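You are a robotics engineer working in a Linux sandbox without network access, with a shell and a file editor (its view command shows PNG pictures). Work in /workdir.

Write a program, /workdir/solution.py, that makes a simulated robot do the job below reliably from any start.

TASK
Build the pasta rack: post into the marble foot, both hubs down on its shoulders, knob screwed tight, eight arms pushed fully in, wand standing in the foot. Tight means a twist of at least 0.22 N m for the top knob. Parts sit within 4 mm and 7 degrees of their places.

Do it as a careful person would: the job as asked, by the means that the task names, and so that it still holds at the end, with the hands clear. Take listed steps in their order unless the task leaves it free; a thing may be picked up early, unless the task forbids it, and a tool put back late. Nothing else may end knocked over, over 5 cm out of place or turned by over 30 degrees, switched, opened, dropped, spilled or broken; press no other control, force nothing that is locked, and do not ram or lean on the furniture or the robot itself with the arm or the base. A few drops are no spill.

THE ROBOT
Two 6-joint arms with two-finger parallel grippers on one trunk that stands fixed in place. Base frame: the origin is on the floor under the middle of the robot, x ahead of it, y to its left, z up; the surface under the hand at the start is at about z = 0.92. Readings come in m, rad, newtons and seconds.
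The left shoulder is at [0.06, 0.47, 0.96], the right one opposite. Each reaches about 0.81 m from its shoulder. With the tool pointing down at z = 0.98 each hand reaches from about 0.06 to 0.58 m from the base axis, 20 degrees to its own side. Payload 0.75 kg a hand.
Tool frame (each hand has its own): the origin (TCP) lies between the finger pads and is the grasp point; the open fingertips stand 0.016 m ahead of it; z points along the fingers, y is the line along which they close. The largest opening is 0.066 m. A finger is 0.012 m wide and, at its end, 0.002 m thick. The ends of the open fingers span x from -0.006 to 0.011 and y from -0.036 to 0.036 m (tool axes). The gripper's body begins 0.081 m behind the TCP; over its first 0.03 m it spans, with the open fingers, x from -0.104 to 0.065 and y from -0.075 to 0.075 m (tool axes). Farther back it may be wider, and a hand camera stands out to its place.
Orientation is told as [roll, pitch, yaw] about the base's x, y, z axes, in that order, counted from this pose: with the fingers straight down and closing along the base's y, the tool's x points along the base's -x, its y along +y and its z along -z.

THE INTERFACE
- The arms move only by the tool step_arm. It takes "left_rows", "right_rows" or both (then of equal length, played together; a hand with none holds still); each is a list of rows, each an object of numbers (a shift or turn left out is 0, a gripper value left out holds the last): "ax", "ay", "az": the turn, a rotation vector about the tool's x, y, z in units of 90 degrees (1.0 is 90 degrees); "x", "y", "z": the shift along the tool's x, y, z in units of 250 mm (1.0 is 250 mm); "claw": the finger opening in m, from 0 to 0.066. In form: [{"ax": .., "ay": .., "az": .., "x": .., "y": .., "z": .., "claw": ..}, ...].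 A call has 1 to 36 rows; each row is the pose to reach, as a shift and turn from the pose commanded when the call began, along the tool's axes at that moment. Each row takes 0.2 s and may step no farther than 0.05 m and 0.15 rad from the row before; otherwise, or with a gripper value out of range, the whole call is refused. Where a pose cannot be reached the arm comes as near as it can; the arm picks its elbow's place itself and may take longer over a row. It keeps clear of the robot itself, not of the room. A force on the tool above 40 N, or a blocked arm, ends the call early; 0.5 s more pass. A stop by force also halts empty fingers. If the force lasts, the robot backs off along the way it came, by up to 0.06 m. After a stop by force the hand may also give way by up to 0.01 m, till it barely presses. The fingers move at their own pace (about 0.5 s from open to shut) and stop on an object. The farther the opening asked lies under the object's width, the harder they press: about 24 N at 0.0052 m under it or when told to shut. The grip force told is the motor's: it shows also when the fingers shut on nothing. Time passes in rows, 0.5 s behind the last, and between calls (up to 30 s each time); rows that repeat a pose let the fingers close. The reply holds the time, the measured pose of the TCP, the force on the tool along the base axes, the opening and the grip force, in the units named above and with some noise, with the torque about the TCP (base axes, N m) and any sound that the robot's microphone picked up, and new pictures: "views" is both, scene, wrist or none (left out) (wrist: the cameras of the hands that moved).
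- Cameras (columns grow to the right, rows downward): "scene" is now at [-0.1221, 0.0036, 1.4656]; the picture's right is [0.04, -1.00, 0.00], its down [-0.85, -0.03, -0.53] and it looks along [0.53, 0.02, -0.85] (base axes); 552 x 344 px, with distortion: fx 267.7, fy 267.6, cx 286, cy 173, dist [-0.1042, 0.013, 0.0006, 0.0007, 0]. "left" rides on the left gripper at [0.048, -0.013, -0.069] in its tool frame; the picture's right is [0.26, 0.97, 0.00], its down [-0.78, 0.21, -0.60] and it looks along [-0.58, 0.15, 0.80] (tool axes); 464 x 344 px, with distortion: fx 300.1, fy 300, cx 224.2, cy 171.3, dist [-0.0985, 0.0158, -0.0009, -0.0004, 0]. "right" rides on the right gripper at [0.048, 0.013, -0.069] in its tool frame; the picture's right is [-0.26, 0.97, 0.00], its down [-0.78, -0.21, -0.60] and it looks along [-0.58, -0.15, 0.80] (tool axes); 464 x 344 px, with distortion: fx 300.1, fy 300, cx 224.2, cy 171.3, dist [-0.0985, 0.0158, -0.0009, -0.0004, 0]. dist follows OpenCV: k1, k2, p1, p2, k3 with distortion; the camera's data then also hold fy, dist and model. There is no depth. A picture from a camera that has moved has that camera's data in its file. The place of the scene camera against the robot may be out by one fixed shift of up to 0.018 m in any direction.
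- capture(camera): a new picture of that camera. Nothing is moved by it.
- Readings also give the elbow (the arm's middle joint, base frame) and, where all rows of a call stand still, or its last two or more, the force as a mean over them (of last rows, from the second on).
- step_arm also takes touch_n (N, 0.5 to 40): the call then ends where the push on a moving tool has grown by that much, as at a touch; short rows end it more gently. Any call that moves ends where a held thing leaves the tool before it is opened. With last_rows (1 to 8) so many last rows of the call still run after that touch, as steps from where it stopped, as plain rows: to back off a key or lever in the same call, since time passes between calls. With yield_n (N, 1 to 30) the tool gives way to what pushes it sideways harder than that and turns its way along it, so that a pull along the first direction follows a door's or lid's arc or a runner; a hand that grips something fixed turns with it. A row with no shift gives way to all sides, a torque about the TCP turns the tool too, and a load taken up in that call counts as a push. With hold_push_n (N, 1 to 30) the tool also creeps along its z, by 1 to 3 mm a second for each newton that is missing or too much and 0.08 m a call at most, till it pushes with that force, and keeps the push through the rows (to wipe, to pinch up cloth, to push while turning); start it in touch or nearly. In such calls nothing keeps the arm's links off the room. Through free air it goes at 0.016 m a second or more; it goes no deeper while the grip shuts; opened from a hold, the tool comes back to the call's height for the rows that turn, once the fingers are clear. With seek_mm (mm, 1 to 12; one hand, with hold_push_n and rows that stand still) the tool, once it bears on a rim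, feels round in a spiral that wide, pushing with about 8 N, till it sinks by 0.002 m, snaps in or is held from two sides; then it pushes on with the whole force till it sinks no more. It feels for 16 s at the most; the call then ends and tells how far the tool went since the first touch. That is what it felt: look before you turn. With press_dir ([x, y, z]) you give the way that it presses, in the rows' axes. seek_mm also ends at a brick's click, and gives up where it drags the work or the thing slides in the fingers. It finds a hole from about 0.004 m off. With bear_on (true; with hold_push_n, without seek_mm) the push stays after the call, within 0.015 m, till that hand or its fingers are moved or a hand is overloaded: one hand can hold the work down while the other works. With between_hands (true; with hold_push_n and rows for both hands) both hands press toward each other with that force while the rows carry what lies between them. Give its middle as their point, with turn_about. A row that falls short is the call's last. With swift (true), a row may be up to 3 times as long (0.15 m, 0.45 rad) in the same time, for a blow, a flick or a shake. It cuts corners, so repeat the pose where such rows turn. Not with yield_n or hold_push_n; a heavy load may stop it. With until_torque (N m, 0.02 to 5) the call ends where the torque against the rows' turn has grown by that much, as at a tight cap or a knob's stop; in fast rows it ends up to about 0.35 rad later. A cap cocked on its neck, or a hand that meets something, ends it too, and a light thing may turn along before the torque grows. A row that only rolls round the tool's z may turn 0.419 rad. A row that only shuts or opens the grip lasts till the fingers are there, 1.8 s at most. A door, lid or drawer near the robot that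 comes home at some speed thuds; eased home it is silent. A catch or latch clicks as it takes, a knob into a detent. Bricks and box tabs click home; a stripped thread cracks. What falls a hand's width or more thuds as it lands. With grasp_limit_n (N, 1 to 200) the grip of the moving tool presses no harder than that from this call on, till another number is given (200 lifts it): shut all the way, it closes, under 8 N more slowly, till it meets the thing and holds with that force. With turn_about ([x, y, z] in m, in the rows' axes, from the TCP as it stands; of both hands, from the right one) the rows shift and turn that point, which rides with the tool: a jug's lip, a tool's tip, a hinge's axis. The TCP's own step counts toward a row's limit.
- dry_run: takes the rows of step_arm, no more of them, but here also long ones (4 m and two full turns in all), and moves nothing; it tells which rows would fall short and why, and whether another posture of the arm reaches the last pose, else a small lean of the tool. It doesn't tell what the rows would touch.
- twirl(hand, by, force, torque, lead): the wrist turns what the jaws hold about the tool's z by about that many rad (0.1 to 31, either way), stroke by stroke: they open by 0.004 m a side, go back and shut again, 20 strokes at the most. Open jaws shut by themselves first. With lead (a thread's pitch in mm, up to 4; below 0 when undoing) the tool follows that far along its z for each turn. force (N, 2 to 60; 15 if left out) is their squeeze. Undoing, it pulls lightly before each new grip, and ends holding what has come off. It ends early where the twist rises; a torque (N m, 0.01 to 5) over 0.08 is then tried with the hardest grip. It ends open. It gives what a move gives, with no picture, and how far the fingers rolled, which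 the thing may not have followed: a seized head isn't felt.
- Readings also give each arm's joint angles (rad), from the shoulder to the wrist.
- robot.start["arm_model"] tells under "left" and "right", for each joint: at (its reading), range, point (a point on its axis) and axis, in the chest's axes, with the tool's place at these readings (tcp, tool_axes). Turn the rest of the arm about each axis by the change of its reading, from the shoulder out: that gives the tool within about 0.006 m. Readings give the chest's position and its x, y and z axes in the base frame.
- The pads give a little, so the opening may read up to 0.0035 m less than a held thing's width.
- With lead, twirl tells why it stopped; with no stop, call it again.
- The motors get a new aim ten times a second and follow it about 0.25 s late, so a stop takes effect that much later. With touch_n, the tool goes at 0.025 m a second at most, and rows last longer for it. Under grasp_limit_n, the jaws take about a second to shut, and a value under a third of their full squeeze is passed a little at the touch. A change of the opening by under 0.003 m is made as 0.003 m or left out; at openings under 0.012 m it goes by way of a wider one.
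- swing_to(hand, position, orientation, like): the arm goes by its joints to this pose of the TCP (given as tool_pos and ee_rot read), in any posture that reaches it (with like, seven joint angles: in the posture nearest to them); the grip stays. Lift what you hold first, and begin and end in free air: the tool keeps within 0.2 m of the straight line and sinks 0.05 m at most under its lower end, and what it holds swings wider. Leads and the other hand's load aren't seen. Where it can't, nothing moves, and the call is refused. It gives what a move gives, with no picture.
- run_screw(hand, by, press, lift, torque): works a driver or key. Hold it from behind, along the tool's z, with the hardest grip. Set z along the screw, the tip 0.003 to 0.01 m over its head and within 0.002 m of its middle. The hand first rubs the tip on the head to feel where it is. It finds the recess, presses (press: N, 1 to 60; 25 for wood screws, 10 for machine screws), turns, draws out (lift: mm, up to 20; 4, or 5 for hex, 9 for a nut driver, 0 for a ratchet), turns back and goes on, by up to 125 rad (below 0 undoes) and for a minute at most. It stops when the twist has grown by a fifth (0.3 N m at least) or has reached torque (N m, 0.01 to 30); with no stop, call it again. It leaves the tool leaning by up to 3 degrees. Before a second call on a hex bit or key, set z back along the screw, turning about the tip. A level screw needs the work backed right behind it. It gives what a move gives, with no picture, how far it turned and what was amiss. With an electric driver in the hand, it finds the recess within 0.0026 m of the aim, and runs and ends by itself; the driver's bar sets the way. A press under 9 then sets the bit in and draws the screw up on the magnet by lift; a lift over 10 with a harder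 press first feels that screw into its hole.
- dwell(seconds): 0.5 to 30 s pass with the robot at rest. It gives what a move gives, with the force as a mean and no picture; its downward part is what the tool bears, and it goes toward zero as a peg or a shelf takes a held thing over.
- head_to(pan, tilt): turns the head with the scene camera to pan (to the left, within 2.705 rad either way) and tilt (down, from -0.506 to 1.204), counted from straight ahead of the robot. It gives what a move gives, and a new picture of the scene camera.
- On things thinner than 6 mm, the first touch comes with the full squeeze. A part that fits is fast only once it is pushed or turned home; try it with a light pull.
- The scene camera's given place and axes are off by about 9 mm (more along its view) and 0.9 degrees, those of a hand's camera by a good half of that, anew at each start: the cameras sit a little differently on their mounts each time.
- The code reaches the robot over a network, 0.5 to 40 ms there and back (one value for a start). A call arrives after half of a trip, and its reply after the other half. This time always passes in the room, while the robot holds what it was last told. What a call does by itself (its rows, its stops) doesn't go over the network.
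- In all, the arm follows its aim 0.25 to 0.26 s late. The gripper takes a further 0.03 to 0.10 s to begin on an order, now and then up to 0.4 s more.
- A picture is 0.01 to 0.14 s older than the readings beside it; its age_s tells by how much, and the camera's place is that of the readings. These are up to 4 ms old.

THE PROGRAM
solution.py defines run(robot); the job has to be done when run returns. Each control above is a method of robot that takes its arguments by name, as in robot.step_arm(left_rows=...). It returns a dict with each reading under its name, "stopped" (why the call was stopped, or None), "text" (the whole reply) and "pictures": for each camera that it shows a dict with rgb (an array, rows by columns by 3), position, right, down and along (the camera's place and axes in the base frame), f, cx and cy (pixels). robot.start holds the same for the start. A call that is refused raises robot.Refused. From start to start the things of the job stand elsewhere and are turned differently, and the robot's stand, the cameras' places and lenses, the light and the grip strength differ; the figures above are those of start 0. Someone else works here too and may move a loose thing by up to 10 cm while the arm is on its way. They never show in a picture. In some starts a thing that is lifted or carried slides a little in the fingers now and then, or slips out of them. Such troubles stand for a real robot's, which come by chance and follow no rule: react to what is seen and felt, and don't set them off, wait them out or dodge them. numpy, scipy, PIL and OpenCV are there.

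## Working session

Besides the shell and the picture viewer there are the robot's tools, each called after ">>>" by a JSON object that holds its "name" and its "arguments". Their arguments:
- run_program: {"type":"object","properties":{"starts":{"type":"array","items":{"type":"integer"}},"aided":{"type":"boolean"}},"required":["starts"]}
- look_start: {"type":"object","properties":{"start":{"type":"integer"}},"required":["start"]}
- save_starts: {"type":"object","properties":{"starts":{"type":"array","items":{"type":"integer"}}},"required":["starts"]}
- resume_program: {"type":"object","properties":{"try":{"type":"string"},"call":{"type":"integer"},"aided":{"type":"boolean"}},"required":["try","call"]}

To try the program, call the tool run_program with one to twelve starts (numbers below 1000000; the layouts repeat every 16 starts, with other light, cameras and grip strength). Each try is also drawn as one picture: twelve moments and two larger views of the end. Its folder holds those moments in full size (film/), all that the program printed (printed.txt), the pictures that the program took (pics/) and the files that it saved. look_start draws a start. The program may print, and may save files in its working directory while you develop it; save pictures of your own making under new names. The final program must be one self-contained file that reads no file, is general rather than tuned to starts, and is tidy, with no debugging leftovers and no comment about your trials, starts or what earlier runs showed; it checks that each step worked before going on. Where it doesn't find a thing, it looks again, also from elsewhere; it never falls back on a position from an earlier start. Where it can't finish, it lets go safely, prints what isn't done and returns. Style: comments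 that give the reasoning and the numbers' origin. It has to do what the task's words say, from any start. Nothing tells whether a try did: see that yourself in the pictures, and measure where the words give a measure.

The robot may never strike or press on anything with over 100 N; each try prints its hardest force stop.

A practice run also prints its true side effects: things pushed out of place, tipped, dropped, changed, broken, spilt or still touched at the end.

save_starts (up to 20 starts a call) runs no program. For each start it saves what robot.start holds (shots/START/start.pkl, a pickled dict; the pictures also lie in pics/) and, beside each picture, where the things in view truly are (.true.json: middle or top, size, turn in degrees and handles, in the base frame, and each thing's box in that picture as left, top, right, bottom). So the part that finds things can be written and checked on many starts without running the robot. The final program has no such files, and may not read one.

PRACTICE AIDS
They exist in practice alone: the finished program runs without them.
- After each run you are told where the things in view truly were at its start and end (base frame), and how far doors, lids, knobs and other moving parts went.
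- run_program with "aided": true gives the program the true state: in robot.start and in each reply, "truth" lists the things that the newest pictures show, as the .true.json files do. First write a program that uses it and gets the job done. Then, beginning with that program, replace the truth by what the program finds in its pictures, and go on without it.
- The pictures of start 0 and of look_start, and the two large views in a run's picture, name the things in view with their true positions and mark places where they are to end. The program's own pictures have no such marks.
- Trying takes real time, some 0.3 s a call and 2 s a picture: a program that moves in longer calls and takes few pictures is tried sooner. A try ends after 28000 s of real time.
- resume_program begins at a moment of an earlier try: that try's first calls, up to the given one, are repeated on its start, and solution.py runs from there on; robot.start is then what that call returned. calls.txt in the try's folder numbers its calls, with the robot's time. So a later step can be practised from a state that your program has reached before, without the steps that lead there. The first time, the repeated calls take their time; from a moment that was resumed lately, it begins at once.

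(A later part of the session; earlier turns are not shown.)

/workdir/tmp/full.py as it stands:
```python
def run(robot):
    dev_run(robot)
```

View /workdir/runs/020_start0/film.png

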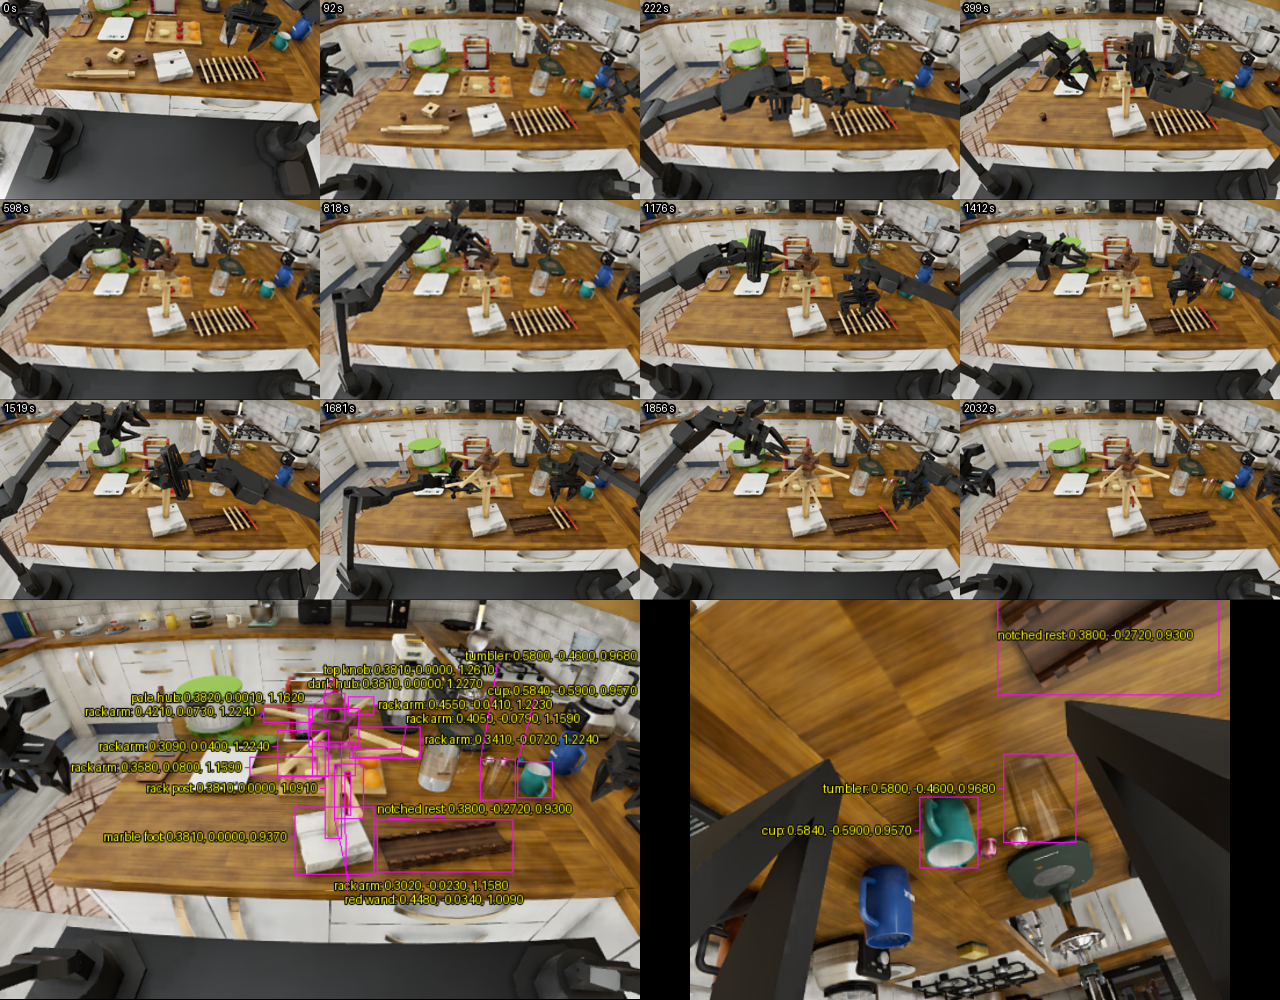

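```bash
cd /workdir && wc -l runs/020_start0/trace.txt && cut -c1-170 runs/020_start0/trace.txt | head -190
```

```text
687 runs/020_start0/trace.txt
   8    10s    2c find view:scene foot 0 -> True [ 0.39 -0.    0.92]
   8    10s    4c find view:scene post 0 -> True [0.32 0.33 0.93]
   8    10s    5c find view:scene rest 0 -> True [ 0.38 -0.28  0.92]
   8    10s    6c find view:scene pale hub 0 -> True [0.44 0.27 0.94]
   8    10s    7c find view:scene dark hub 0 -> True [0.42 0.15 0.94]
   8    10s    8c find view:scene knob 0 -> True [0.39 0.4  0.94]
   8    10s    8c calibrate left
  10    22s    8c   look left [foot] [0] -> [foot] 
  10    22s    8c        fingers:0.94/66/2 foot:0.86/101/5
  13    31s    9c   look left [foot] [0] -> [foot] 
  13    31s    9c        fingers:0.95/66/0 foot:0.94/71/2
  15    38s    9c   look left [pale hub] [0] -> [pale hub] 
  15    38s    9c        fingers:0.95/66/0 pale hub:0.94/91/4
  18    50s    9c   look left [foot] [0] -> [foot] 
  18    50s    9c        fingers:0.97/66/0 foot:0.83/87/2
  21    61s    9c   look left [post] [0] -> [post] 
  21    61s    9c        fingers:0.86/66/0 post:0.91/49/4
  23    71s   10c calibrate right
  25    75s   10c   look right [foot] [0] -> [foot] 
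  25    75s   10c        fingers:0.97/66/0 foot:0.81/119/6
  27    84s   10c   look right [foot] [0] -> [foot] 
  27    84s   10c        fingers:0.90/66/0 foot:0.79/77/9
  30    93s   11c   look right [rod 7] [0] -> [rod 7] 
  30    93s   11c        fingers:0.97/66/0 rod 7:0.90/47/3
  32    97s   11c   look right [foot] [0] -> [foot] 
  32    97s   11c        fingers:0.92/66/0 foot:0.81/101/2
  35   109s   12c   look right [wand] [0] -> [wand] 
  35   109s   12c        fingers:0.89/66/0 wand:0.90/44/1
  37   118s   12c fit post @foot:-159
  37   118s   12c     take post <left w26 g20 s2.3>
  41   124s   12c       look left [post] [0 3 9] -> [post] 
  41   124s   12c            fingers:0.91/66/1 post:0.83/72/7
  44   129s   12c       grasp left post <left w26 g20 s2.3> -> None w25.4 f24
  45   131s   12c   fetch post @foot:-159 -> <left w25 g0 s2.1> 
  45   131s   12c   stage 
  50   145s   14c       look right [post foot] [0 3] -> [post foot] 
  50   145s   14c            fingers:0.97/66/0 post:0.88/26/0 foot:0.90/68/2
  50   145s   14c     watch right post foot [ 0.39 -0.    0.97] 1.5m -> [foot post] 1.00
  50   145s   14c   stage -> None err [ 0.6  2.4 43.7  1.1 -0.6 -0.3] F[-1.  1.  1.]
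  50   145s   14c   enter 28.0m
  52   147s   14c     creep 33.0m 10.0m -> True err [-0.6  0.2 31.8  0.2  0.2 -0.1] F[-6.  6. -1.]
  58   153s   14c     line_up 32.0m -> None err [ 0.   0.1 30.6  0.2 -0.1 -0.2] F[ 6. -6. -6.]
  60   158s   14c       look right [post foot] [0 3] -> [post foot] 
  60   158s   14c            fingers:0.92/66/0 post:0.87/43/1 foot:0.75/63/4
  62   161s   15c       look right [post foot] [0 3] -> [post foot] 
  62   161s   15c            fingers:0.95/66/0 post:0.91/41/2 foot:0.79/68/2
  64   164s   16c       look right [post foot] [0 3] -> [post foot] 
  64   164s   16c            fingers:0.94/66/0 post:0.91/31/1 foot:0.89/72/0
  64   164s   16c     watch right post foot [ 0.39 -0.    0.96] 0.3m -> [foot post] 0.50
  70   170s   16c     line_up 31.0m -> None err [-0.1 -0.4 32.1 -0.2 -0.4 -0.3] F[-5.  4.  0.]
  76   176s   16c     creep 20.0m 2.5m -> True err [-0.4 -0.3 20.   0.1 -0.2 -0.1] F[-7.  4. -2.]
  77   176s   16c       look right [foot post] -> [foot post] 
  77   176s   16c            fingers:0.93/66/0 foot:0.90/70/0 post:0.81/28/1
  77   176s   16c     height_in_picture  -> 19.8m err [-0.4 -0.3 20.   0.1 -0.2 -0.1] F[-7.  4. -2.]
  77   176s   16c   enter -> None err [-0.4 -0.3 20.   0.1 -0.2 -0.1] F[-7.  4. -2.]
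  77   176s   16c   push_home 
  81   180s   16c     creep 0 5.0m -> True err [ 0.4 -0.5  0.2 -0.2  0.1  0.1] F[1. 0. 4.]
  83   182s   16c       look right [foot post] -> [foot post] 
  83   182s   16c            fingers:0.93/66/0 foot:0.91/61/1 post:0.87/27/3
  83   182s   16c     height_in_picture  -> -0.2m err [ 0.3 -1.2  0.  -0.6 -0.1  0.1] F[ 0. -1.  6.]
  84   182s   16c   push_home -> None err [ 0.2 -0.6 -0.1 -0.3 -0.1 -0.1] F[ 0. -1. -8.]
  88   188s   17c       look right [post foot] [0 3] -> [post foot] 
  88   188s   17c            fingers:0.91/66/0 post:0.80/48/0 foot:0.93/59/0
  90   192s   17c       look right [post foot] [0 3] -> [post foot] 
  90   192s   17c            fingers:0.89/66/0 post:0.77/99/2 foot:0.92/76/3
  90   192s   17c     watch right post foot [ 0.39 -0.    1.09] 0.7m -> [foot post] 0.55
  90   192s   17c   check post right -> None [-0.2 -0.   0.5 -0.   0.2 -0. ]
  90   192s   17c fit pale hub @post:32
  90   192s   17c     take pale hub <left w64 g0 s2.7>
  94   200s   18c       look left [pale hub] [0 3 9] -> [pale hub] 
  94   200s   18c            fingers:0.97/66/0 pale hub:0.85/69/0
  96   201s   18c       look left [pale hub] [0 3 9] -> [pale hub] 
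  96   201s   18c            fingers:0.96/66/0 pale hub:0.78/69/1
 105   212s   18c       grasp left pale hub <left w64 g0 s2.7> -> None w63.4 f23
 106   213s   18c     hand_over pale hub [ 1.29  0.17  1.2  -0.56  1.55 -0.17] <right w30 g0 s2.3>
 108   218s   18c       look left [pale hub] [0 3 9] -> [pale hub] 
 108   218s   18c            fingers:0.61/66/0 pale hub:0.74/63/1
 110   222s   18c       look right [pale hub] [0 3 9] -> [pale hub] 
 110   222s   18c            fingers:0.90/66/0 pale hub:0.73/43/2
 116   230s   18c       grasp right pale hub <right w30 g0 s2.3> -> None w29.2 f24
 118   233s   18c   fetch pale hub @post:32 -> <right w29 g0 s2.3> 
 118   233s   18c   stage 
 123   250s   20c       look left [pale hub post] [0 3] -> [pale hub post] 
 123   250s   20c            fingers:0.90/66/0 pale hub:0.83/52/1 post:0.72/52/3
 123   250s   20c     watch left pale hub post [ 0.39 -0.    1.27] 1.5m -> [post pale hub] 1.02
 123   250s   20c   stage -> None err [ -0.1   1.6 122.1   0.8   0.4  -0.1] F[ 1. -1.  0.]
 123   250s   20c   enter 108.0m
 126   254s   20c     creep 113.0m 10.0m -> True err [ -0.5   0.1 113.3   0.3  -0.1   0. ] F[-1. -9. -4.]
 129   257s   20c     line_up 112.0m -> None err [  0.2   0.1 112.5   0.2  -0.1   0. ] F[ 2. 12.  3.]
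 131   262s   20c       look left [pale hub post] [0 3] -> [pale hub post] 
 131   262s   20c            fingers:0.88/66/1 pale hub:0.79/64/3 post:0.74/64/3
 133   266s   21c       look left [pale hub post] [0 3] -> [pale hub post] 
 133   266s   21c            fingers:0.94/66/1 pale hub:0.78/90/3 post:0.67/29/0
 135   271s   22c       look left [pale hub post] [0 3] -> [pale hub post] 
 135   271s   22c            fingers:0.91/66/0 pale hub:0.83/86/6 post:0.74/28/1
 135   271s   22c     watch left pale hub post [ 0.39 -0.    1.26] 0.3m -> [post pale hub] 0.50
 143   278s   22c     line_up 111.0m -> None err [ -0.3  -1.5 111.7   0.4  -0.2  -0.2] F[-3. -9. -3.]
 148   283s   22c     creep 100.0m 2.5m -> True err [ 0.4 -0.3 99.  -0.2  0.1 -0.1] F[ 3. 13.  5.]
 149   283s   22c       look left [post pale hub] -> [post pale hub] 
 149   283s   22c            fingers:0.91/66/0 post:0.67/29/0 pale hub:0.81/84/1
 149   283s   22c     height_in_picture  -> 99.1m err [ 0.4 -0.3 99.  -0.2  0.1 -0.1] F[ 3. 13.  5.]
 149   283s   22c   enter -> None err [ 0.4 -0.3 99.  -0.2  0.1 -0.1] F[ 3. 13.  5.]
 149   283s   22c   enter 94.0m
 150   284s   22c     creep 99.0m 10.0m -> True err [ 0.3 -0.6 98.5  0.1  0.1 -0.1] F[ 4. 11.  3.]
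 155   289s   22c     line_up 98.0m -> None err [ 0.3  0.1 98.6  0.2 -0.1  0.1] F[ 0.  3. -3.]
 157   293s   23c       look left [pale hub post] [0 3] -> [pale hub post] 
 157   293s   23c            fingers:0.98/66/0 pale hub:0.76/67/1 post:0.67/27/1
 159   297s   24c       look left [pale hub post] [0 3] -> [pale hub post] 
 159   297s   24c            fingers:0.93/66/0 pale hub:0.89/56/1 post:0.82/49/1
 161   300s   24c       look left [pale hub post] [0 3] -> [pale hub post] 
 161   300s   24c            fingers:0.95/66/0 pale hub:0.85/60/1 post:0.73/30/0
 161   300s   24c     watch left pale hub post [ 0.39 -0.    1.25] 0.3m -> [post pale hub] 0.42
 163   302s   24c     line_up 97.0m -> None err [-0.1 -0.2 96.3  0.   0.1 -0.1] F[ -3. -12.  -6.]
 168   306s   24c     creep 86.0m 2.5m -> True err [ 0.6 -0.  85.  -0.  -0.2 -0.1] F[-2. -1.  1.]
 169   306s   25c       look left [post pale hub] -> [post pale hub] 
 169   306s   25c            fingers:0.95/66/0 post:0.77/23/1 pale hub:0.81/61/0
 169   306s   25c     height_in_picture  -> 85.0m err [ 0.6 -0.  85.  -0.  -0.2 -0.1] F[-2. -1.  1.]
 169   306s   25c   enter -> None err [ 0.6 -0.  85.  -0.  -0.2 -0.1] F[-2. -1.  1.]
 169   306s   25c   enter 65.0m
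 171   309s   25c     creep 70.0m 10.0m -> True err [ 0.2  0.3 70.7  0.2 -0.   0.1] F[ 3. 13.  3.]
 172   310s   25c     line_up 69.0m -> None err [-0.3  0.2 69.5  0.2 -0.   0.1] F[ 4. 12.  3.]
 175   320s   26c       look left [pale hub post] [0 3] -> [pale hub post] 
 175   320s   26c            fingers:0.90/66/0 pale hub:0.78/77/2 post:0.80/56/1
 177   323s   26c       look left [pale hub post] [0 3] -> [pale hub post] 
 177   323s   26c            fingers:0.96/66/0 pale hub:0.76/80/2 post:0.82/65/3
 179   326s   27c       look left [pale hub post] [0 3] -> [pale hub post] 
 179   326s   27c            fingers:0.94/66/0 pale hub:0.83/84/1 post:0.80/61/1
 179   326s   27c     watch left pale hub post [ 0.39 -0.    1.22] 0.3m -> [post pale hub] 0.38
 182   329s   27c     line_up 68.0m -> None err [ 0.1  0.2 67.7 -0.2 -0.   0.2] F[ 2. 13.  3.]
 187   334s   27c     creep 57.0m 2.5m -> True err [-0.3  0.  56.7 -0.3 -0.1 -0.1] F[ -2. -10.  -4.]
 188   334s   27c       look left [post pale hub] -> [post pale hub] 
 188   334s   27c            fingers:0.92/66/1 post:0.84/50/0 pale hub:0.77/61/1
 188   334s   28c     height_in_picture  -> 56.7m err [-0.3  0.  56.7 -0.3 -0.1 -0.1] F[ -2. -10.  -4.]
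 188   334s   28c   enter -> None err [-0.3  0.  56.7 -0.3 -0.1 -0.1] F[ -2. -10.  -4.]
 188   334s   28c   push_home 
 195   342s   28c     creep 0 10.0m -> True err [ 0.1 -0.2  0.4  0.2  0.1 -0.1] F[-0.  2.  3.]
 197   344s   28c       look left [post pale hub] -> [post pale hub] 
 197   344s   28c            fingers:0.86/66/0 post:0.83/48/1 pale hub:0.76/69/9
 197   344s   28c     height_in_picture  -> -0.2m err [ 0.1  0.3  0.6  0.1 -0.7  0.2] F[2. 4. 7.]
 198   345s   28c   push_home -> None err [-0.3 -0.1  0.5  0.1 -0.2 -0.1] F[ -2. -10.  -1.]
 202   352s   29c       look left [pale hub post] [0 3] -> [pale hub post] 
 202   352s   29c            fingers:0.89/66/0 pale hub:0.76/81/0 post:0.84/61/1
 202   352s   29c     watch left pale hub post [ 0.39 -0.    1.16] 0.7m -> [post pale hub] 0.52
 202   352s   29c   check pale hub left -> None [-0.  -0.2  0.  -0.2  0.3 -0. ]
 202   352s   29c fit dark hub @post:157
 202   352s   29c     take dark hub <left w64 g0 s2.8>
 206   359s   29c       look left [dark hub] [0 3 9] -> [dark hub] 
 206   359s   29c            fingers:0.98/66/0 dark hub:0.75/69/3
 208   361s   29c       look left [dark hub] [0 3 9] -> [dark hub] 
 208   361s   29c            fingers:0.95/66/0 dark hub:0.72/70/4
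 212   366s   29c       grasp left dark hub <left w64 g0 s2.8> -> None w63.4 f24
 213   368s   29c     hand_over dark hub [ 0.57  0.21  1.32  0.72  1.5  -2.54] <right w30 g7 s2.6>
 216   378s   30c       look left [dark hub] [0 3 9] -> [dark hub] 
 216   378s   30c            fingers:0.60/66/0 dark hub:0.75/62/4
 218   382s   30c       look right [dark hub] [0 3 9] -> [dark hub] 
 218   382s   30c            fingers:0.94/66/0 dark hub:0.80/48/4
 221   387s   30c       grasp right dark hub <right w30 g7 s2.6> -> None w29.4 f23
 223   390s   30c   fetch dark hub @post:157 -> <right w29 g0 s2.7> 
 223   390s   30c   stage 
 228   402s   31c       look left [dark hub post] [0 3] -> [dark hub post] 
 228   402s   31c            fingers:0.85/66/1 dark hub:0.81/86/2 post:0.83/65/0
 228   402s   31c     watch left dark hub post [ 0.39 -0.    1.28] 1.5m -> [post dark hub] 0.91
 228   402s   31c   stage -> None err [-0.7 -1.8 64.4  1.  -0.2 -0.4] F[ 1.  4. -2.]
 228   402s   31c   enter 43.0m
 231   406s   31c     creep 48.0m 10.0m -> True err [-0.4 -0.5 46.7  0.   0.2  0.1] F[ 3. 14.  4.]
 236   411s   31c     line_up 47.0m -> None err [-0.3  0.1 46.8  0.3 -0.1 -0.1] F[-0.  2.  4.]
 238   413s   32c       look left [dark hub post] [0 3] -> [dark hub post] 
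 238   413s   32c            fingers:0.93/66/1 dark hub:0.77/59/7 post:0.76/33/2
 240   421s   33c       look left [dark hub post] [0 3] -> [dark hub post] 
 240   421s   33c            fingers:0.93/66/0 dark hub:0.88/89/6 post:0.73/35/1
 242   424s   34c       look left [dark hub post] [0 3] -> [dark hub post] 
 242   424s   34c            fingers:0.92/66/0 dark hub:0.79/75/2 post:0.73/38/1
 242   424s   34c     watch left dark hub post [ 0.39 -0.    1.26] 0.3m -> [post dark hub] 0.41
 246   428s   34c     line_up 46.0m -> None err [ 0.2 -0.3 46.  -0.1  0.1 -0. ] F[ 2.  2. -4.]
 254   436s   34c     creep 35.0m 2.5m -> True err [-0.2 -0.8 35.4 -0.1  0.1 -0.1] F[ -1. -12.  -7.]
 255   436s   34c       look left [post dark hub] -> [post dark hub] 
 255   436s   34c            fingers:0.91/66/0 post:0.70/31/0 dark hub:0.82/88/1
 255   436s   35c     height_in_picture  -> 35.3m err [-0.2 -0.8 35.4 -0.1  0.1 -0.1] F[ -1. -12.  -7.]
 255   436s   35c   enter -> None err [-0.2 -0.8 35.4 -0.1  0.1 -0.1] F[ -1. -12.  -7.]
 255   436s   35c   enter 29.0m
 256   437s   35c     creep 34.0m 10.0m -> True err [-0.  -0.  34.   0.2 -0.1 -0.1] F[1. 3. 3.]
 256   437s   35c     line_up 33.0m -> None err [-0.  -0.  34.   0.2 -0.1 -0.1] F[1. 3. 3.]
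 258   444s   35c       look left [dark hub post] [0 3] -> [dark hub post] 
 258   444s   35c            fingers:0.93/66/0 dark hub:0.89/58/6 post:0.89/39/1
 260   447s   36c       look left [dark hub post] [0 3] -> [dark hub post] 
 260   447s   36c            fingers:0.96/66/0 dark hub:0.84/64/2 post:0.93/21/0
 262   451s   37c       look left [dark hub post] [0 3] -> [dark hub post] 
 262   451s   37c            fingers:0.92/66/0 dark hub:0.85/63/1 post:0.84/63/1
 262   451s   37c     watch left dark hub post [ 0.39 -0.    1.25] 0.3m -> [post dark hub] 0.39
 268   457s   37c     line_up 32.0m -> None err [ 0.3  0.1 31.1 -0.   0.   0. ] F[ -1. -11.  -6.]
```

```bash
cd /workdir && ls && wc -l src/* tmp/dev.py tmp/full.py
```

```text
build.py
pics
runs
shots
solution.py
src
start0
tmp
   108 src/a_math.py
   175 src/b_shapes.py
   179 src/c_belief.py
   132 src/d_space.py
   125 src/e_motion.py
   328 src/f_vision.py
   122 src/g_finding.py
   131 src/h_parts.py
   374 src/i_hands.py
   129 src/j_fitting.py
   100 src/k_screwing.py
   214 src/l_job.py
   143 tmp/dev.py
     2 tmp/full.py
  2262 total
```

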